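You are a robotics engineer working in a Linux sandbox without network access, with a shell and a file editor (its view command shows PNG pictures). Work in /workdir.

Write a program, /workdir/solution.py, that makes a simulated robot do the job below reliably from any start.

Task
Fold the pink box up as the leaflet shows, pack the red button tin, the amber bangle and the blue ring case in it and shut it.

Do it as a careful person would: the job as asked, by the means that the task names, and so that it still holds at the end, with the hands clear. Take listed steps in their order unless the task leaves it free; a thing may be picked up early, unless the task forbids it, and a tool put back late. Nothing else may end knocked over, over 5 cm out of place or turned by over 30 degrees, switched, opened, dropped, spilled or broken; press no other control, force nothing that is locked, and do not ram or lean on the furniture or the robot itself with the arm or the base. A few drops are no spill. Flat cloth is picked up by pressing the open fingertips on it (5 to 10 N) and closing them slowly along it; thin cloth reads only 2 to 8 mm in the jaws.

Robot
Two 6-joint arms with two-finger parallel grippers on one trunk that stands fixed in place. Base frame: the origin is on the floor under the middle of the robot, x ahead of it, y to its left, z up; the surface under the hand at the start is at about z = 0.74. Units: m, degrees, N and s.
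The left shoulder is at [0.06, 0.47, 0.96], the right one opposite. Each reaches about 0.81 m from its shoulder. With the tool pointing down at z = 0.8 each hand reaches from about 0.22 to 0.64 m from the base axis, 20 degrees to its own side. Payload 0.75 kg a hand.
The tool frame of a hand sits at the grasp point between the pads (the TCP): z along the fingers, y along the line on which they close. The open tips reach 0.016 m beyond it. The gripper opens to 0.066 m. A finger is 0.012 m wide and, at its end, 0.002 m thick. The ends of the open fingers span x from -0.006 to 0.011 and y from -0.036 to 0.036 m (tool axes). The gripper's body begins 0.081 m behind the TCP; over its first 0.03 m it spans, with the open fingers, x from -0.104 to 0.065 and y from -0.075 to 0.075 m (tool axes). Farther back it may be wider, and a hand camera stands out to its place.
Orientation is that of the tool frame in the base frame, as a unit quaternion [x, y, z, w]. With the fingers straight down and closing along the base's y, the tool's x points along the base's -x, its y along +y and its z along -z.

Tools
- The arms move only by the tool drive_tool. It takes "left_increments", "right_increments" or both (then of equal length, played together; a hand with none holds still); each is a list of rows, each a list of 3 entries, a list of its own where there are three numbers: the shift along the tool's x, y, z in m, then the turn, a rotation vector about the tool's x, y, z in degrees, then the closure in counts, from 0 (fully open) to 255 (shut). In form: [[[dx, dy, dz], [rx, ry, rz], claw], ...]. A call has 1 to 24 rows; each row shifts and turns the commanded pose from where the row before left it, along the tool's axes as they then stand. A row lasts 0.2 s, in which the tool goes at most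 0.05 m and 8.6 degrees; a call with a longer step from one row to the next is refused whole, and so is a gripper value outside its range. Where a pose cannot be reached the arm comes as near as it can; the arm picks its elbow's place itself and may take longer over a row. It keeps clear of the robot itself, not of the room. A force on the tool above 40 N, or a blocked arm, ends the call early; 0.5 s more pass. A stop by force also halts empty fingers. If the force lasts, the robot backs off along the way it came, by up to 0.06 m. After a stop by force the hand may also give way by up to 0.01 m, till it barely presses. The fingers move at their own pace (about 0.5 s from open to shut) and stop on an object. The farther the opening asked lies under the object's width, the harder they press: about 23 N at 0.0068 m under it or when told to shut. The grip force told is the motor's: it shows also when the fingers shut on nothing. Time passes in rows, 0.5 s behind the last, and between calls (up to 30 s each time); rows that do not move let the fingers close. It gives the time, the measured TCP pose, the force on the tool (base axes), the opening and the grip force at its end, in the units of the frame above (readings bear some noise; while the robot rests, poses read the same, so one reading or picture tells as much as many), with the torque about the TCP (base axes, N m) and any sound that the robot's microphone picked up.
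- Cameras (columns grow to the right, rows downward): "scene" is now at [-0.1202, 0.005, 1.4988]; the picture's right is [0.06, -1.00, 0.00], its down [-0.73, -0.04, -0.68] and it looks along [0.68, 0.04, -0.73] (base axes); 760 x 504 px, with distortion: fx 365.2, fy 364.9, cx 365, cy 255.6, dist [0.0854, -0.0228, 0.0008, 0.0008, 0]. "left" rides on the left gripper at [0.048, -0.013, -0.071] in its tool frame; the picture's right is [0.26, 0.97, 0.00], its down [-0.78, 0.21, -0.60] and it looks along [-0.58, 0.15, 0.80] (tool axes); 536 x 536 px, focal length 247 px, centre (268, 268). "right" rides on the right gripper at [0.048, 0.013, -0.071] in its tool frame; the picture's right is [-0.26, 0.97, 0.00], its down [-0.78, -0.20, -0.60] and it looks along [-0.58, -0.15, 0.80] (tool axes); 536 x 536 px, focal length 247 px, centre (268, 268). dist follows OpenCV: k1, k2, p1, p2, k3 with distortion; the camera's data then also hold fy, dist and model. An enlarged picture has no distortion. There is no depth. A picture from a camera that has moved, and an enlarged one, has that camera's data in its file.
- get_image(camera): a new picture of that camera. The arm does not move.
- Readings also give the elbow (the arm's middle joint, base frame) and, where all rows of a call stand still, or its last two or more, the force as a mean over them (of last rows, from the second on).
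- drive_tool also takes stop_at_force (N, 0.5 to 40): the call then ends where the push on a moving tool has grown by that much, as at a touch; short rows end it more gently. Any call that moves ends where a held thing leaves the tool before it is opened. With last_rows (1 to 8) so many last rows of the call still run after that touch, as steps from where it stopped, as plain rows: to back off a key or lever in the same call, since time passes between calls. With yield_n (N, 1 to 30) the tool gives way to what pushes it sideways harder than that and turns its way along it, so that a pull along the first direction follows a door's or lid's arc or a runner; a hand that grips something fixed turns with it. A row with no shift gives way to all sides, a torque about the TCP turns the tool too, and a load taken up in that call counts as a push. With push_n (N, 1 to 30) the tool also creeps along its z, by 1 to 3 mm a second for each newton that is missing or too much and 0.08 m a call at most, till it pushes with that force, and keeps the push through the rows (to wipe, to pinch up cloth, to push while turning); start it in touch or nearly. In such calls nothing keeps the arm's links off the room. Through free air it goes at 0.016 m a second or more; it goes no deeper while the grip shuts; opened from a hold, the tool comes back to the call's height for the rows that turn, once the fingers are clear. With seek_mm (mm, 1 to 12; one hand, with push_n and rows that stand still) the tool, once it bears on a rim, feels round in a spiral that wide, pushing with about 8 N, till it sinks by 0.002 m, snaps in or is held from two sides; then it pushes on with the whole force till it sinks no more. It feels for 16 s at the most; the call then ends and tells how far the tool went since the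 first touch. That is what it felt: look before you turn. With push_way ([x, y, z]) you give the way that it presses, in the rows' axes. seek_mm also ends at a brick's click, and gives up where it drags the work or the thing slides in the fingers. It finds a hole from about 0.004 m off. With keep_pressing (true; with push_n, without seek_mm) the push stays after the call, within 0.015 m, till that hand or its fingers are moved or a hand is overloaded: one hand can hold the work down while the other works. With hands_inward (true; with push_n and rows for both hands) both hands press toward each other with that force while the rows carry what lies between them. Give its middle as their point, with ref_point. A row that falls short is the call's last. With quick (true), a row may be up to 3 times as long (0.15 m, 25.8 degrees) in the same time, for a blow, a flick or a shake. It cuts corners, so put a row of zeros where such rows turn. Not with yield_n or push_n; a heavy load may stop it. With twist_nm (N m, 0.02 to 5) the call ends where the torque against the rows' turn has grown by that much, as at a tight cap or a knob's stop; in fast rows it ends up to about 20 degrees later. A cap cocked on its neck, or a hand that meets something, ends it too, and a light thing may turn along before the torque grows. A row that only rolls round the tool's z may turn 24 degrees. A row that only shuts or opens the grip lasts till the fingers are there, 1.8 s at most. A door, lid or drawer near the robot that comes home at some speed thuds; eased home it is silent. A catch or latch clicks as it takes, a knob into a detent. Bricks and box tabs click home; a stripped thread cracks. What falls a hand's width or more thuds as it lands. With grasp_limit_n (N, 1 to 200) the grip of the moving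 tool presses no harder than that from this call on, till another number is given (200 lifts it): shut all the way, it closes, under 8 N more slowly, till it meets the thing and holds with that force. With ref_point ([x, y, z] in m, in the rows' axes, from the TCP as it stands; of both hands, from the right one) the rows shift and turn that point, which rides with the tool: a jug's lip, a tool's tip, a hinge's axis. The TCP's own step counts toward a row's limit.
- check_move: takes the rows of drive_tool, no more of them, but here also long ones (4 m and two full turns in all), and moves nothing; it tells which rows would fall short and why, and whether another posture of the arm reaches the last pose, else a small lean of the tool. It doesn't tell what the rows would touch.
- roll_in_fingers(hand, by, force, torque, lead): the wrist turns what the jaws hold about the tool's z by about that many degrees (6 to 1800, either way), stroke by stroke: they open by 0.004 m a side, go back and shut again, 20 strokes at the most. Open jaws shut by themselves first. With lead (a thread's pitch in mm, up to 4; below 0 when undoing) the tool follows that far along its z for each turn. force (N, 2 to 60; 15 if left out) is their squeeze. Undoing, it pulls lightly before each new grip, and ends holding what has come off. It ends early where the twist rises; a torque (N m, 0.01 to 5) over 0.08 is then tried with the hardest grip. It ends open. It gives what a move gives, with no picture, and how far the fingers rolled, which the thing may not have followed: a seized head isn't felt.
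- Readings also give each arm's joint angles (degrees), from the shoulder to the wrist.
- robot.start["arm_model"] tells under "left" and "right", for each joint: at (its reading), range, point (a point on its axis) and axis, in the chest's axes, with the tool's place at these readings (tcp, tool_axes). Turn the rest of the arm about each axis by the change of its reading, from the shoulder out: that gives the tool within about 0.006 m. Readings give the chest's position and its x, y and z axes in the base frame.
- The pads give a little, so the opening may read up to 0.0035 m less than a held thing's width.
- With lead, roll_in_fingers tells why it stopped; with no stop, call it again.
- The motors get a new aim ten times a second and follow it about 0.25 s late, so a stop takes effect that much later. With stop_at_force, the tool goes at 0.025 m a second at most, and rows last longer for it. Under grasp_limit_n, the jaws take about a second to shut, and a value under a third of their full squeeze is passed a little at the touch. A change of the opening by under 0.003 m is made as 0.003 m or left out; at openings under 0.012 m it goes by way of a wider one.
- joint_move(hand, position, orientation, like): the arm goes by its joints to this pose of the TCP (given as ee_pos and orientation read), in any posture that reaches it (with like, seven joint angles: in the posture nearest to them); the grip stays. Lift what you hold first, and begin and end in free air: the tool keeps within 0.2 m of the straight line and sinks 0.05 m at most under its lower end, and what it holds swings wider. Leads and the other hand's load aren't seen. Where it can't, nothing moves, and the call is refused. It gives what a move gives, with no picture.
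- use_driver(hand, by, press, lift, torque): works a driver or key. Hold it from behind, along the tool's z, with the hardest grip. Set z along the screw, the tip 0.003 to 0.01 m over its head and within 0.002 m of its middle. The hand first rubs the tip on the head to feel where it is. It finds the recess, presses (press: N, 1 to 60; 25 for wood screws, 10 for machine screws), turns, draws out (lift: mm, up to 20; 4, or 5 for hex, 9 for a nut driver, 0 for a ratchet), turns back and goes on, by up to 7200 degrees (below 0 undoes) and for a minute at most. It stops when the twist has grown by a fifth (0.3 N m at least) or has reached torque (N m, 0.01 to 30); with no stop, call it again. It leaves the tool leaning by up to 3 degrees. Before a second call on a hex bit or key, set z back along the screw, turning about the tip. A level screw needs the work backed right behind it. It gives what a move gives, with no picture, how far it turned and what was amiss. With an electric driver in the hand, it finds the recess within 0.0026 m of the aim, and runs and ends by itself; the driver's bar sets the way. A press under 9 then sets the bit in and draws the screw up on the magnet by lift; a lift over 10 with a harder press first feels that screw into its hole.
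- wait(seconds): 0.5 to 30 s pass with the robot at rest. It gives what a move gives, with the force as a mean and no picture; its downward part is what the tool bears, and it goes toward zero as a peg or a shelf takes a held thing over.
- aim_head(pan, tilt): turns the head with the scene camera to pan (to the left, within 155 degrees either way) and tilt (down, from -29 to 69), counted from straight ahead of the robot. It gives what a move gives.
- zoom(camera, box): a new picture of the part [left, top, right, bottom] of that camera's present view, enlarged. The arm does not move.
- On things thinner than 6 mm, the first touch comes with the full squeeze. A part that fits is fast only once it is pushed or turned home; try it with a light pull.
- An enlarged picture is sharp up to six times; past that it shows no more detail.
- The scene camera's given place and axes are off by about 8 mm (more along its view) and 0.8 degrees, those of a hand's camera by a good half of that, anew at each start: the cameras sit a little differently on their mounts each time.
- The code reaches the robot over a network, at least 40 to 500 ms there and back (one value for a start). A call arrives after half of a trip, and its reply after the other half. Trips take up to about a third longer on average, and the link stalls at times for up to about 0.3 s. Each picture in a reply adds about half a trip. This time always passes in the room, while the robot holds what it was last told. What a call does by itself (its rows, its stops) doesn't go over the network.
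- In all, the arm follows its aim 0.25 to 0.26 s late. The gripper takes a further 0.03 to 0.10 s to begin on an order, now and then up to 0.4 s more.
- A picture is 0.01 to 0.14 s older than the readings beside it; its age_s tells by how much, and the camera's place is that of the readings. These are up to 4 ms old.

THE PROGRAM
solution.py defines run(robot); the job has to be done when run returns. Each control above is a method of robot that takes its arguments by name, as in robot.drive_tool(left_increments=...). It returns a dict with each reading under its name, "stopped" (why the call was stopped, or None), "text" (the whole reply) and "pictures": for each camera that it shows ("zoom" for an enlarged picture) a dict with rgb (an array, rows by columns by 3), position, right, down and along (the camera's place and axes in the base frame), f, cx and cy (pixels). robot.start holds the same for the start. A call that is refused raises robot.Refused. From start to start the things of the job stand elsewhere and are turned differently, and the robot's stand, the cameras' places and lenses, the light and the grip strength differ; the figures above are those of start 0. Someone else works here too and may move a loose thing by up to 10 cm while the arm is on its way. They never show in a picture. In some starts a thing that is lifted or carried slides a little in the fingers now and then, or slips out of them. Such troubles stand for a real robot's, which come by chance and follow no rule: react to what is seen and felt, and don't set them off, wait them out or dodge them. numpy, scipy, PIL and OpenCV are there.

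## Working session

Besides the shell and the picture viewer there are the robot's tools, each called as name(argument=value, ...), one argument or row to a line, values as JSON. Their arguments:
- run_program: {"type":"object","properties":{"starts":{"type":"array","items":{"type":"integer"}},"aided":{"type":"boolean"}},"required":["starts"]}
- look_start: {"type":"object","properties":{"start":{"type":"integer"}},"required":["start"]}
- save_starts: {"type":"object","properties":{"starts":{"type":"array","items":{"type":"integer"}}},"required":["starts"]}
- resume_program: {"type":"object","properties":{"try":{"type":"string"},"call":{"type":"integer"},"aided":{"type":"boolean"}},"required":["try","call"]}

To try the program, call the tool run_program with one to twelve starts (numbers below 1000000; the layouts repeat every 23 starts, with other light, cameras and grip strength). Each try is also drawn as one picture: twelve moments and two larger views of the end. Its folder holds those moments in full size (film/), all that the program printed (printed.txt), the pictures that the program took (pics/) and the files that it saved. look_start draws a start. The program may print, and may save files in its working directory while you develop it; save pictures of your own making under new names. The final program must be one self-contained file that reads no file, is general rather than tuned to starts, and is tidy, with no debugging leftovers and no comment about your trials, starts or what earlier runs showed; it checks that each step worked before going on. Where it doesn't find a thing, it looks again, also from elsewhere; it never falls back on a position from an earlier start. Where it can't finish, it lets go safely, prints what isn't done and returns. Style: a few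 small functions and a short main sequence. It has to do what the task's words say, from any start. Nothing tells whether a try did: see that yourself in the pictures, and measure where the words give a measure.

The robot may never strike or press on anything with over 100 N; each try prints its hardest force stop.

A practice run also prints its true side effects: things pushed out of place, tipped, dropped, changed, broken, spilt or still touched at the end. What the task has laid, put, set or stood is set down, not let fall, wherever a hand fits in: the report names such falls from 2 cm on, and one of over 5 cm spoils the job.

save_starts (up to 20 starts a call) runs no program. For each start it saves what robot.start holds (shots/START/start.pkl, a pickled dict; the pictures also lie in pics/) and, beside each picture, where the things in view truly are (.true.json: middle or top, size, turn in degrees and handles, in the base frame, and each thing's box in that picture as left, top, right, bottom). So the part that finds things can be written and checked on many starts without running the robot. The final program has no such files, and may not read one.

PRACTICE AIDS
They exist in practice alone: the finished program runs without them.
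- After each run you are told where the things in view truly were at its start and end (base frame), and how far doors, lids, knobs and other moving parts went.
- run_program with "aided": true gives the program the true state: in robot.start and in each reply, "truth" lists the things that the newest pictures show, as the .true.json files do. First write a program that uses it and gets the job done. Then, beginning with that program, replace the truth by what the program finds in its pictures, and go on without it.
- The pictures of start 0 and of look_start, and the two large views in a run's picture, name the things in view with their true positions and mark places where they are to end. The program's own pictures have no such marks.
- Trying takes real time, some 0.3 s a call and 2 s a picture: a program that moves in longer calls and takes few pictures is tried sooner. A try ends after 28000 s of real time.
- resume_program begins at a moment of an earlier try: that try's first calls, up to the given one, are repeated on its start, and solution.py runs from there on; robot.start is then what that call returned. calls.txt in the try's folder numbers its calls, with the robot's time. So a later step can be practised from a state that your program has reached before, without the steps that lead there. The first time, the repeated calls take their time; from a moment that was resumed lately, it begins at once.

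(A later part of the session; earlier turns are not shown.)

```bash
cd /workdir && for d in $(ls -d runs/* | tail -3); do echo "##### $d"; grep -v "  b[0-9-]\|wiped" $d/log.txt | cut -c1-140; done
```

```text
##### runs/063_start0
8 measured 441 0.99 0.000  at[ 353 -203    1]  box[10  2  1]0 
10 looked 279  box[2 1 1]-0 
12 looked 190  box[2 0 1]0 
14 looked 185  box[2 0 1]0 
17 looked 140  box[ 2 -1  1]-0 
19 looked 315  box[ 2 -2  1]-0 
21 looked 350  box[ 3 -2  1]-0 
== mark after 0 finding the blank call 22 t 46.1
23 spotted amber bangle [486 150   1   0] err[-5. -2.] -43 tilt0  box[ 3 -2  1]-0 
25 over amber bangle [487 152  -9   0] err[-4. -0.] 37 tilt0  box[ 3 -2  1]-0 
31 picked  l [131.8 377.4   1.7] F[-4.  2.  2.] op4/23  box[ 3 -2  1]-0 
33 set     l [126.4 414.6   6.7] F[1. 0. 2.] op4/23  box[ 3 -2  1]-0 
37 spotted amber bangle [476 191  56   0] err[-5. -2.] 16 tilt0  box[ 3 -2  1]-0 
38 spotted red button tin [333  89   0   0] err[-2. -1.] -24 tilt0  box[ 3 -2  1]-0 
40 over red button tin [333  89  28   0] err[-2. -1.] 4 tilt0  box[ 3 -2  1]-0 
45 picked  l [-23.6 289.5   4.5] F[0. 1. 4.] op50/17  box[ 3 -2  1]-0 
47 set     l [168.1 487.2   6.3] F[-1.  0.  2.] op50/17  box[ 3 -2  1]-0 
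51 spotted red button tin [518 289  29   0] err[-5. -3.] 5 tilt0  box[ 3 -2  1]-0 
52 spotted blue ring case [352 225  22  -1] err[-3. -2.] -2 tilt0  box[ 3 -2  1]-0 
== mark after 1 making room call 52 t 95.6
53 measured 439 0.99 0.000  at[ 360 -199    1]  box[ 3 -2  1]-0 
56 pressed l [ -2.2 156.9   0.6] F[-1.  1. 18.] op0/18  box[ 3 -2  1]-0 
56 pressed r [  -2.8 -155.3    1.9] F[-1.  0. 15.] op0/18  box[ 3 -2  1]-0 
57 slid    l [-18.2 205.2   1. ] F[ 3. -6. 12.] op0/18  box[-13  41   1]-1 
57 slid    r [ -24.1 -108.8    2.1] F[ 1. -7. 11.] op0/18  box[-13  41   1]-1 
61 measured 376 0.96 0.000  at[ 344 -157    1]  box[ 3 -1  1]-1 
63 looked 243  box[ 3 -1  1]-1 
65 looked 188  box[ 3 -2  1]-1 
67 looked 175  box[ 3 -2  1]-1 
70 looked 150  box[ 3 -2  1]-1 
72 looked 343  box[ 3 -2  1]-1 
74 looked 323  box[ 3 -2  1]-1 
== mark after 2 placing the blank call 75 t 154.0
92 held     box[0 0 1]-2 
97 measured 356 0.94 0.000 <far 27/28> at[ 337 -158   -1] far=28 box[ 3 -2  1]-0 
113 held     box[ 1 -2  1]-0 
118 measured 340 0.91 0.000 <far 80/80> at[ 331 -161   -1] far=80 box[ 3 -2  1]-1 
126 measured 474 0.99 0.000  at[ 395 -149   -1]  box[ 3 -2  1]-0 
136 held     box[-2 -3  1]-0 
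140 measured 476 0.99 0.000 <near 0/0> at[ 390 -151    0]  box[ 3 -2  1]-1 
150 held     box[-5 -4  1]0 
154 measured 476 0.99 0.000 <near 1/1> at[ 382 -154    0]  box[ 3 -2  1]-0 
170 held     box[-2  0  1]1 
174 measured 0 0.00 0.000 <near 110/26> at[ 382 -154    0] near=26 back=-25 nW=-2.8 box[ -89 -359  317]-80 65
176 measured 103 0.66 0.219 <near 46/26> at[ 339 -694   97]  box[-47 181 317]-177 65
178 measured 105 0.60 0.234 <near 45/26> at[ 443 -689  -85]  box[-151  176  317]5 65
    g.repeat(stroke, lambda: g.survey({name: (0, 110)})[name] >= least, f"the {name} panel does not stay up", tries=7)
    ~~~~~~~~^^^^^^^^^^^^^^^^^^^^^^^^^^^^^^^^^^^^^^^^^^^^^^^^^^^^^^^^^^^^^^^^^^^^^^^^^^^^^^^^^^^^^^^^^^^^^^^^^^^^^^^^^^
  File "solution.py", line 819, in repeat
    if worked():
       ~~~~~~^^
  File "solution.py", line 1014, in <lambda>
    g.repeat(stroke, lambda: g.survey({name: (0, 110)})[name] >= least, f"the {name} panel does not stay up", tries=7)
                             ~~~~~~~~^^^^^^^^^^^^^^^^^^
  File "solution.py", line 809, in survey
    raise Trouble("the box is not to be seen as it should be")
<run_path>.Trouble: the box is not to be seen as it should be

== mark end call 179 t 374.5
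##### runs/063_start6
8 measured 283 0.61 0.000  at[272  43 -13]  box[4 9 1]1 
10 looked 138  box[-2  7  1]1 
12 looked 149  box[-3  4  1]0 
14 looked 139  box[-3  4  1]0 
17 looked 153  box[ 1 -1  1]-0 
19 looked 113  box[2 0 1]-0 
21 looked 183  box[ 2 -1  1]-0 
== mark after 0 finding the blank call 22 t 49.4
23 spotted amber bangle [293 302   1   0] err[-4. -2.] 39 tilt0  box[ 2 -1  1]-0 
24 spotted red button tin [510 298   0   0] err[-5. -1.] 7 tilt0  box[ 2 -1  1]-0 
25 spotted blue ring case [397 321 -40  -1] err[-5. -1.] 1 tilt0  box[ 2 -1  1]-0 
== mark after 1 making room call 25 t 49.4
26 measured 284 0.61 0.000  at[274  53 -12]  box[ 2 -1  1]-0 
29 pressed l [ 50.4 156.5  -0.1] F[-2.  1. 13.] op0/25  box[ 2 -1  1]-0 
29 pressed r [  55.  -157.6    0.7] F[ 1. -2. 14.] op0/26  box[ 2 -1  1]-0 
31 slid    l [131.1 -16.   -1.3] F[-6. 10. 14.] op0/26  box[  69 -184    1]8 
31 slid    r [ 192.6 -327.6   -0.4] F[-3.  2.  9.] op0/26  box[  69 -184    1]8 
35 measured 351 0.92 0.000  at[ 340 -129   -4]  box[ 3 -2  1]-0 
38 pressed l [ -2.4 159.6  -1.1] F[-1.  1. 14.] op0/26  box[ 3 -2  1]-0 
38 pressed r [  51.5 -156.4   -0.1] F[-2. -2. 12.] op0/26  box[ 3 -2  1]-0 
39 slid    l [ -4.  139.4  -1.1] F[-0.  9. 13.] op0/26  box[  8 -20   1]2 
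39 slid    r [  65.5 -172.6   -0.1] F[-5.  2. 14.] op0/25  box[  8 -20   1]2 
43 measured 362 0.96 0.000  at[ 347 -147   -1]  box[ 1 -2  1]-1 
45 looked 236  box[ 1 -1  1]-1 
47 looked 185  box[ 1 -1  1]-1 
49 looked 165  box[ 1 -1  1]-1 
52 looked 154  box[ 2 -1  1]-1 
54 looked 344  box[ 2 -2  1]-1 
56 looked 302  box[ 2 -2  1]-1 
== mark after 2 placing the blank call 57 t 138.4
71 held     box[ 5 -3  1]-1 
75 measured 358 0.97 0.000 <far 18/18> at[ 348 -148   -1]  box[ 2 -3  1]-1 
89 held     box[-3 -3  1]-3 
94 measured 340 0.93 0.000 <far 42/42> at[ 339 -152   -3] far=42 box[ 2 -3  1]-1 
105 held     box[ 1 -3  1]-1 
109 measured 326 0.90 0.000 <far 82/82> at[ 334 -156   -3] far=82 box[ 1 -3  1]-1 
118 measured 465 0.99 0.000  at[ 394 -149    0]  box[ 2 -3  1]-1 
128 held     box[-4 -5  1]-1 
132 measured 464 0.99 0.000 <near 0/0> at[ 389 -151    0]  box[ 2 -3  1]-1 
143 held     box[-3 -3  1]-1 
147 measured 461 0.99 0.000 <near 0/0> at[ 383 -151    0]  box[ 3 -3  1]-1 
164 held     box[-1 -2  1]0 
   STOP 167 stopped in row 16 (right hand): the force on the tool passed its limit at 44 N (the readings are from after th
k(hand)
    ~~~~~~~~~^^^^^^
  File "solution.py", line 730, in park
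    self.travel(hand, pose, OPEN)
    ~~~~~~~~~~~^^^^^^^^^^^^^^^^^^
  File "solution.py", line 725, in travel
    return self.move(hand, way + [pose], opening, step=0.04, turn=8.0, rest=2)
           ~~~~~~~~~^^^^^^^^^^^^^^^^^^^^^^^^^^^^^^^^^^^^^^^^^^^^^^^^^^^^^^^^^^
  File "solution.py", line 703, in move
    return self.drive({hand: self.plan(hand, poses, push, point, step, turn, openings)}, **options)
           ~~~~~~~~~~^^^^^^^^^^^^^^^^^^^^^^^^^^^^^^^^^^^^^^^^^^^^^^^^^^^^^^^^^^^^^^^^^^^^^^^^^^^^^^
  File "solution.py", line 692, in drive
    raise Trouble("an arm met something")
<run_path>.Trouble: an arm met something

== mark end call 167 t 400.8
##### runs/063_start9
8 measured 483 0.99 0.000  at[ 460 -182   29]  box[19 13  1]1 
10 looked 333  box[6 0 1]-0 
12 looked 256  box[5 0 1]-1 
14 looked 223  box[ 4 -2  1]-1 
17 looked 237  box[3 1 1]-0 
19 looked 397  box[2 2 1]-0 
21 looked 346  box[2 2 1]-0 
== mark after 0 finding the blank call 22 t 44.6
23 spotted amber bangle [391 111   1   0] err[ 0. -4.] 42 tilt0  box[2 2 1]-0 
25 over amber bangle [391 112  -1   0] err[-0. -3.] 40 tilt0  box[2 2 1]-0 
28 picked  l [ 79.3 312.5   2.8] F[ 0. -0.  1.] op0/14  box[2 2 1]-0 
28 TROUBLE the amber bangle is not in the fingers  box[2 2 1]-0 
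32 spotted amber bangle [330 162   5   0] err[ 1. -5.] 44 tilt0  box[2 2 1]-0 
34 over amber bangle [330 164 -11   0] err[ 1. -3.] 28 tilt0  box[2 2 1]-0 
37 picked  l [ 54.1 389.6   3. ] F[-0.  1.  2.] op3/24  box[2 2 1]-0 
39 set     l [ 78.1 406.    7.8] F[ 0. -1.  1.] op3/23  box[2 2 1]-0 
43 spotted amber bangle [339 192   1   0] err[ 1. -5.] -44 tilt0  box[2 2 1]-0 
44 spotted red button tin [590  19  -1   0] err[-1. -4.] 30 tilt0  box[2 2 1]-0 
45 spotted blue ring case [585 181  11  -1] err[-2. -7.] -3 tilt0  box[2 2 1]-0 
== mark after 1 making room call 45 t 80.0
46 measured 483 0.99 0.000  at[ 477 -171   30]  box[2 2 1]-0 
49 pressed l [ -0.3 157.6   1. ] F[ 0.  7. 14.] op0/19  box[2 2 1]-0 
49 pressed r [ -57.  -154.1    1.8] F[-5.  1. 17.] op0/19  box[2 2 1]-0 
50 slid    l [-24.8 224.    1.3] F[ 2. -7. 11.] op0/19  box[-105   22    1]-20 
50 slid    r [-239.9  -15.7    0.1] F[ 2. -2.  6.] op0/19  box[-105   22    1]-20 
54 measured 441 0.97 0.000  at[ 367 -153   10]  box[5 4 1]0 
57 pressed l [ 53.6 155.6   1.2] F[-4.  7. 17.] op0/18  box[5 4 1]0 
57 pressed r [  -1.5 -155.5    2. ] F[-3. -1. 19.] op0/17  box[5 4 1]0 
58 slid    l [ 52.4 148.5   1.5] F[-2.  8. 13.] op0/19  box[-13   1   1]-7 
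58 slid    r [ -50.7 -150.8    2.4] F[ 8. -3. 10.] op0/17  box[-13   1   1]-7 
62 measured 377 0.98 0.000  at[ 352 -154    3]  box[2 2 1]0 
65 pressed l [ 54.2 157.2   1.5] F[-2.  4. 19.] op0/17  box[2 2 1]0 
65 pressed r [  -2.1 -156.     2.1] F[-1. -2. 16.] op0/18  box[2 2 1]0 
66 slid    l [ 51.8 158.4   1.5] F[ 5. -5. 12.] op0/17  box[-5  4  1]-2 
66 slid    r [ -17.4 -152.6    2.3] F[ 7. -1. 10.] op0/18  box[-5  4  1]-2 
70 measured 370 0.97 0.000  at[ 345 -152    1]  box[2 2 1]-0 
72 looked 220  box[2 2 1]-0 
74 looked 180  box[2 2 1]-0 
76 looked 170  box[2 1 1]-0 
79 looked 149  box[2 1 1]-0 
81 looked 341  box[1 1 1]-0 
83 looked 295  box[1 1 1]-0 
== mark after 2 placing the blank call 84 t 183.2
99 held     box[3 2 1]-1 
104 measured 346 0.97 0.000 <far 27/27> at[ 345 -154    0] far=27 box[1 2 1]1 
120 held    far=147 fFE=-26 fBE=-26 box[1 2 1]1 
125 measured 290 0.95 0.000 <far 87/87> at[ 341 -156    0] far=87 fFE=-10 fBE=-9 box[1 1 1]1 
133 measured 433 0.99 0.000  at[ 390 -150    0]  box[1 2 1]0 
141 held     box[-3  0  1]0 
145 measured 433 0.99 0.000 <near -0/0> at[ 386 -152    0]  box[1 1 1]-0 
160 held     box[0 1 1]1 
164 measured 0 0.00 0.000 <near 98/30> at[ 386 -152    0] near=30 back=-118 nW=11 lid=114 box[ -91 -360  314]-87 61
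166 measured 25 0.73 0.436 <near 28/30> at[ 472 -692  -75]  box[-178  180  314]-12 60
168 measured 91 0.70 0.489 <near 17/30> at[ 509 -710  -88]  box[-215  198  313]1 60
    g.repeat(stroke, lambda: g.survey({name: (0, 110)})[name] >= least, f"the {name} panel does not stay up", tries=7)
    ~~~~~~~~^^^^^^^^^^^^^^^^^^^^^^^^^^^^^^^^^^^^^^^^^^^^^^^^^^^^^^^^^^^^^^^^^^^^^^^^^^^^^^^^^^^^^^^^^^^^^^^^^^^^^^^^^^
  File "solution.py", line 819, in repeat
    if worked():
       ~~~~~~^^
  File "solution.py", line 1014, in <lambda>
    g.repeat(stroke, lambda: g.survey({name: (0, 110)})[name] >= least, f"the {name} panel does not stay up", tries=7)
                             ~~~~~~~~^^^^^^^^^^^^^^^^^^
  File "solution.py", line 809, in survey
    raise Trouble("the box is not to be seen as it should be")
<run_path>.Trouble: the box is not to be seen as it should be

== mark end call 169 t 365.7
```

```bash
cd /workdir && ls && wc -l src/*.py && cat src/e_fold.py
```

```text
dev
pics
runs
shots
solution.py
src
start0
  260 src/a_geometry.py
  224 src/b_vision.py
   78 src/c_belief.py
  259 src/d_rig.py
  253 src/e_fold.py
  114 src/f_front.py
   93 src/g_lid.py
  140 src/h_things.py
   35 src/i_main.py
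 1456 total
# ---------------------------------------------------------------- sliding the box about


def leaning(hand, point, closing, least=0):
    """Tool axes in the base frame that lean away from the shoulder just enough to reach a point."""
    d = point - shoulder(hand)
    for lean in range(least, 42, 3):
        axes = aim(lean, np.degrees(np.arctan2(d[1], d[0])), closing)
        if joints_for(hand, (point - axes @ TIP, axes))[1] > 0.025:
            break
    return axes


def slide(g, goal, force=12):
    """Press a fingertip of each hand on the flat card and slide the box to (x, y, yaw)."""
    start = g.belief.place
    count = int(np.abs((goal - start) * [1, 1, 0.3]).max() / 0.008) + 2
    boxes = [standing(start + t * (goal - start)) for t in np.linspace(0, 1, count)]
    ways, tips = {}, {}
    for hand, along in zip(HANDS, (155, -155)):
        spot = min((mm(across, along, 2) for across in (0, -55, 55)),
                   key=lambda spot: max(abs(put(box, spot)[0] - 0.37) for box in boxes))
        points = [put(box, spot) for box in boxes]
        axes = leaning(hand, max(points, key=lambda p: np.linalg.norm(p - shoulder(hand))), 90)
        tips[hand] = lowest(axes, 0)
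        ways[hand] = [(p - axes @ tips[hand], axes) for p in points]
        g.travel(hand, (ways[hand][0][0] + 0.008 * Z, axes), 0)
    g.drive({hand: g.plan(hand, way[:1], -force * Z, tips[hand]) for hand, way in ways.items()})
    plans = {}
    for hand, way in ways.items():
        g.say("pressed", hand, tips[hand])
        d, level = way[-1][0] - way[0][0], (put(g.tool(hand), tips[hand])[2] - TABLE - 0.002) * Z
        push = force * (0.3 * d / max(np.linalg.norm(d), 0.005) - Z)
        plans[hand] = g.plan(hand, [(p + level, R) for p, R in way], push, tips[hand])
    g.drive(plans, rest=2)
    for hand in HANDS:
        g.say("slid", hand, tips[hand])
    g.drive({hand: g.plan(hand, [g.tool(hand), (g.tool(hand)[0] + 0.03 * Z, g.tool(hand)[1])]) for hand in HANDS})
    g.belief.x[Belief.BOX] = goal


def take_edge(g, hand, pose, wide=0.034):
    """Come down astride the top edge of a standing panel and grip it."""
    g.travel(hand, (pose[0] - 0.035 * pose[1][:, 2], pose[1]), wide, height=0.09)
    g.settle(hand, [pose], within=0.002)
    g.grip(hand, 0, grasp_limit_n=15, rest=6)


def leave_edge(g, hand, wide=0.02):
    g.grip(hand, wide, grasp_limit_n=200, rest=2)
    g.shift(hand, -0.04 * g.arms[hand].pose[1][:, 2])


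def carry(g, wall, goal):
    """Grip a standing side wall with the right hand and slide the box to (x, y, yaw) by it."""
    top = put(panel_poses(g.belief.angles)[wall], mm(118 if wall == "far" else -118, 0, 0))
    start = g.belief.place
    boxes = [standing(start + t * (goal - start)) for t in np.linspace(0, 1, 5)]
    grips = [aim(lean, 90, closing) for lean in (0, 15, 30) for closing in (180, 0)]
    way = max(([comp(box, (top - axes @ TIP, axes)) for box in boxes] for axes in grips),
              key=lambda way: min(comfort("right", way), 10))
    take_edge(g, "right", way[0])
    g.settle("right", way[1:], within=0.002, step=0.012, turn=3)
    g.belief.x[Belief.BOX] = goal


def bring(g, x, y):
    """Bring the box to a place, square to the robot."""
    def there():
        off = g.belief.place - goal
        return np.hypot(off[0], off[1]) < 0.012 and abs(off[2]) < np.radians(4)

    def shove():
        walls = [wall for wall in ("near", "far") if g.belief.angles[wall] > 62]
        if walls:
            carry(g, walls[-1] if min(x, g.belief.place[0]) < 0.335 else walls[0], goal)
            leave_edge(g, "right", 0.034)
        else:
            slide(g, goal)

    goal = np.array([x, y, 0.0])
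    if not there():
        g.repeat(shove, lambda: g.survey() and there(), "the box does not slide", tries=6)


def hold(g, hand, spot, axes, force=12):
    """Press the card down with the shut fingers, and stay."""
    tip = lowest(axes, 0)
    g.travel(hand, g.at(spot + 0.008 * Z, axes, tip), 0)
    g.move(hand, [g.at(spot, axes, tip)], push=-force * Z, point=tip, step=0.003)
    g.say("hold", hand, tip)


def let_go(g, hand, rise=0.07):
    g.move(hand, [g.tool(hand)], rest=0)
    g.shift(hand, rise * Z)


# ---------------------------------------------------------------- folding a flat panel up


class Pinch:
    """One hand astride a crease: one finger presses beside it, the other takes the panel up by its edge."""

    FORCE, SQUEEZE = 22, 8

    def __init__(self, g, hand, name, along, width, side):
        self.g, self.hand, self.width, self.side = g, hand, width, side
        _, at, self.out, _ = PANELS[name]
        self.crease = at + along * abs(np.cross(Z, self.out))
        self.foot, self.opening, self.tilt, self.flat, self.height = self.crease, OPEN, 0, -2.2, 0.002
        self.extra = 0

    def pose(self, tilt, opening=OPEN, lift=0.0):
        axes = rot(np.cross(self.out, Z), tilt) @ frame(-Z, self.side * self.out)
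        lift += self.height + 0.0021 * max(np.sin(np.radians(tilt)), 0)
        return self.g.at(self.foot + lift * Z, axes, pad(-self.side, opening))

    def press(self, tilts, widths, force=FORCE, turn=2, **options):
        """Go through these tilts and openings about the pressing finger, and make up for any force that it lacks."""
        g, hand = self.g, self.hand
        if g.move(hand, list(map(self.pose, tilts, widths)), push=-(force + self.extra) * Z,
                  point=pad(-self.side, widths[-1]), turn=turn, **options):
            self.extra = np.clip(self.extra + 0.8 * (force - g.force(hand)[2]), -4, 15)
        self.tilt, self.opening = tilts[-1], g.opening(hand)
        self.foot = g.where(hand, pad(-self.side, self.opening)) * [1, 1, 0]

    def level(self):
        """Feel for the table with one finger and for the card with the other, to learn the tilt at which both touch."""
        g, hand, wide = self.g, self.hand, self.opening
        outer = pad(self.side, wide)
        g.move(hand, [self.pose(-4.5, wide, 0.0015)], push=-3 * Z, point=outer, step=0.002)
        table = g.where(hand, outer)[2]
        self.press([0], [wide], 18)
        self.height = g.where(hand, pad(-self.side, wide))[2]
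        self.flat = np.degrees((table - g.where(hand, outer)[2]) / wide)

    def shut(self, tilt, least, ahead=0.0):
        """Close the jaws a step about the pressing finger; tells how far they went."""
        before, self.g.arms[self.hand].opening = self.opening, max(self.opening - 0.013, least)
        self.press([tilt], [max(before - ahead, least)], grasp_limit_n=self.SQUEEZE, rest=2)
        self.g.say(f" b{tilt:.1f} x{self.extra:.0f}", self.hand, pad(self.side, self.opening))
        return before - self.opening

    def lift(self, gap, most):
        """Hold the edge by friction and tilt the hand; tells whether the edge stayed where it was on the finger."""
        for tilt in np.linspace(4, most, 7):
            if self.shut(tilt, gap) > 0.007:
                return False
        self.g.call("wait", seconds=6)
        return True

    def wipe(self, gap, most, goal):
        """Let the edge slide up the closing finger, and bend the panel over with it."""
        tilts = np.linspace(self.tilt, most, 9)
        across = np.linspace(np.arccos(np.clip((self.opening - gap) / self.width, 0, 1)), np.pi / 2, 9)
        last = gap * np.sin(np.radians(goal)) / np.sin(np.radians(goal - most))
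        tilts, widths = [*tilts, most], [*(gap * np.cos(np.radians(tilts)) + self.width * np.cos(across) + 0.001), last]
        self.g.arms[self.hand].opening = self.opening
        for part in (slice(1, 3), slice(3, 6), slice(6, 9), slice(9, 10)):
            self.press(tilts[part], widths[part], turn=3, openings=widths[part], grasp_limit_n=12, rest=2)
            self.g.say(f"wiped x{self.extra:.0f}", self.hand, pad(self.side, self.opening))
            if self.opening > widths[part][-1] + 0.009:
                break
        self.g.call("wait", seconds=8)

    def stroke(self, angle, goal):
        """Bend the panel on from the angle at which it rests, and let it go."""
        g, hand = self.g, self.hand
        span = 0.004 + self.width * np.cos(np.radians(angle)) + angle / 15000
        gap = min(OPEN - span, 0.024)
        self.foot, self.opening = self.crease - gap * self.out, min(gap + span, OPEN)
        g.travel(hand, self.pose(-2, self.opening, 0.065), self.opening)
        g.settle(hand, [self.pose(-4.5 if angle < 5 else -1.5, self.opening, 0.008)])
        if angle < 5:
            self.level()
        self.press([self.flat + min(angle / 6 - 0.8, 1.5)], [self.opening], step=0.002)
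        self.shut(self.tilt, gap, 0.004)
        if (angle > 33 or not self.lift(gap, 46)) and angle > 18:
            self.wipe(gap, min(goal - 90, 46), goal)
        g.say("held")
        g.arms[hand].opening, self.extra = min(g.opening(hand) + 0.004, OPEN), 0
        self.press([self.tilt], [OPEN], 10, openings=[OPEN], grasp_limit_n=200, rest=2)
        g.shift(hand, 0.065 * Z)


def fold_up(g, name, place, along, width, side, goal, least):
    """Bend a panel up to `goal`, stroke by stroke, until it rests at `least` degrees or more."""
    def stroke():
        bring(g, *place)
        Pinch(g, "right", name, along, width, side).stroke(max(g.belief.angles[name], 0), goal)

    g.repeat(stroke, lambda: g.survey({name: (0, 110)})[name] >= least, f"the {name} panel does not stay up", tries=7)


def fold_side_walls(g):
    fold_up(g, "far", (0.34, -0.15), -0.02, 0.052, -1, 138, 72)
    fold_up(g, "near", (0.39, -0.15), -0.02, 0.052, 1, 138, 72)


def fold_wings_and_flap(g):
    """The wings have to stand square to go in; the flap has to spring out, so that it holds the lid shut."""
    fold_up(g, "near wing", (0.395, -0.01), -0.214, 0.0443, 1, 160, 83)
    fold_up(g, "far wing", (0.35, -0.01), -0.214, 0.0443, -1, 160, 83)
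    fold_up(g, "flap", (0.35, -0.01), 0, 0.0443, -1, 108, 45)


# ---------------------------------------------------------------- ears


def fold_ear(g, wall, end, goal=150, radius=0.036):
    """Grip the ear by its top edge, turn it well past square about its crease and let it come back."""
    s, e = (1 if wall == "far" else -1), (1 if end == "front" else -1)
    name = f"{wall} {end} ear"

    def pose(angle, flip):
        way = rot(Z, s * e * angle) @ (e * Y)
        return g.at(mm(s * 86.3, e * 72.7, 36) + radius * way, frame(-Z, flip * np.cross(Z, way)))

    turns = np.linspace(g.belief.angles[name], goal, 12)
    flip = max((1, -1), key=lambda flip: comfort("right", [pose(angle, flip) for angle in turns]))
    first = pose(turns[0], flip)
    spot = put(panel_poses(g.belief.angles)[name], mm(s * 124, e * 72.7, 0) + e * radius * Y)
    take_edge(g, "right", g.at(spot * [1, 1, 0] + 0.036 * Z, g.belief.box()[1].T @ first[1]))
    g.say("gripped", "right")
    g.move("right", [pose(angle, flip) for angle in turns], rest=2)
    g.say("turned", "right")
    g.call("wait", seconds=5)
    g.move("right", [pose(angle, flip) for angle in np.linspace(goal, 85, 5)], rest=0)
    leave_edge(g, "right")
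    g.belief.expect(name, 85, 5)


def fold_ears(g, wall, x):
    """Fold both ears of a side wall while the left hand holds the blank down."""
    def open_ends(angles):
        return [end for end in ("back", "front") if angles[f"{wall} {end} ear"] < 72]

    def fold():
        bring(g, x, -0.15)
        hold(g, "left", mm(-58 * s, 167, 2), aim(30, -82 + 13 * s, 150))
        for end in open_ends(g.belief.angles):
            fold_ear(g, wall, end)
        let_go(g, "left")

    s = 1 if wall == "far" else -1
    folds = {f"{wall} back ear": (0, 110), f"{wall} front ear": (0, 110), wall: (66, 100)}
    g.repeat(fold, lambda: not open_ends(g.survey(folds)), f"the {wall} ears do not stay in")


def fold_all_ears(g):
    fold_ears(g, "near", 0.385)
    fold_ears(g, "far", 0.33)
```

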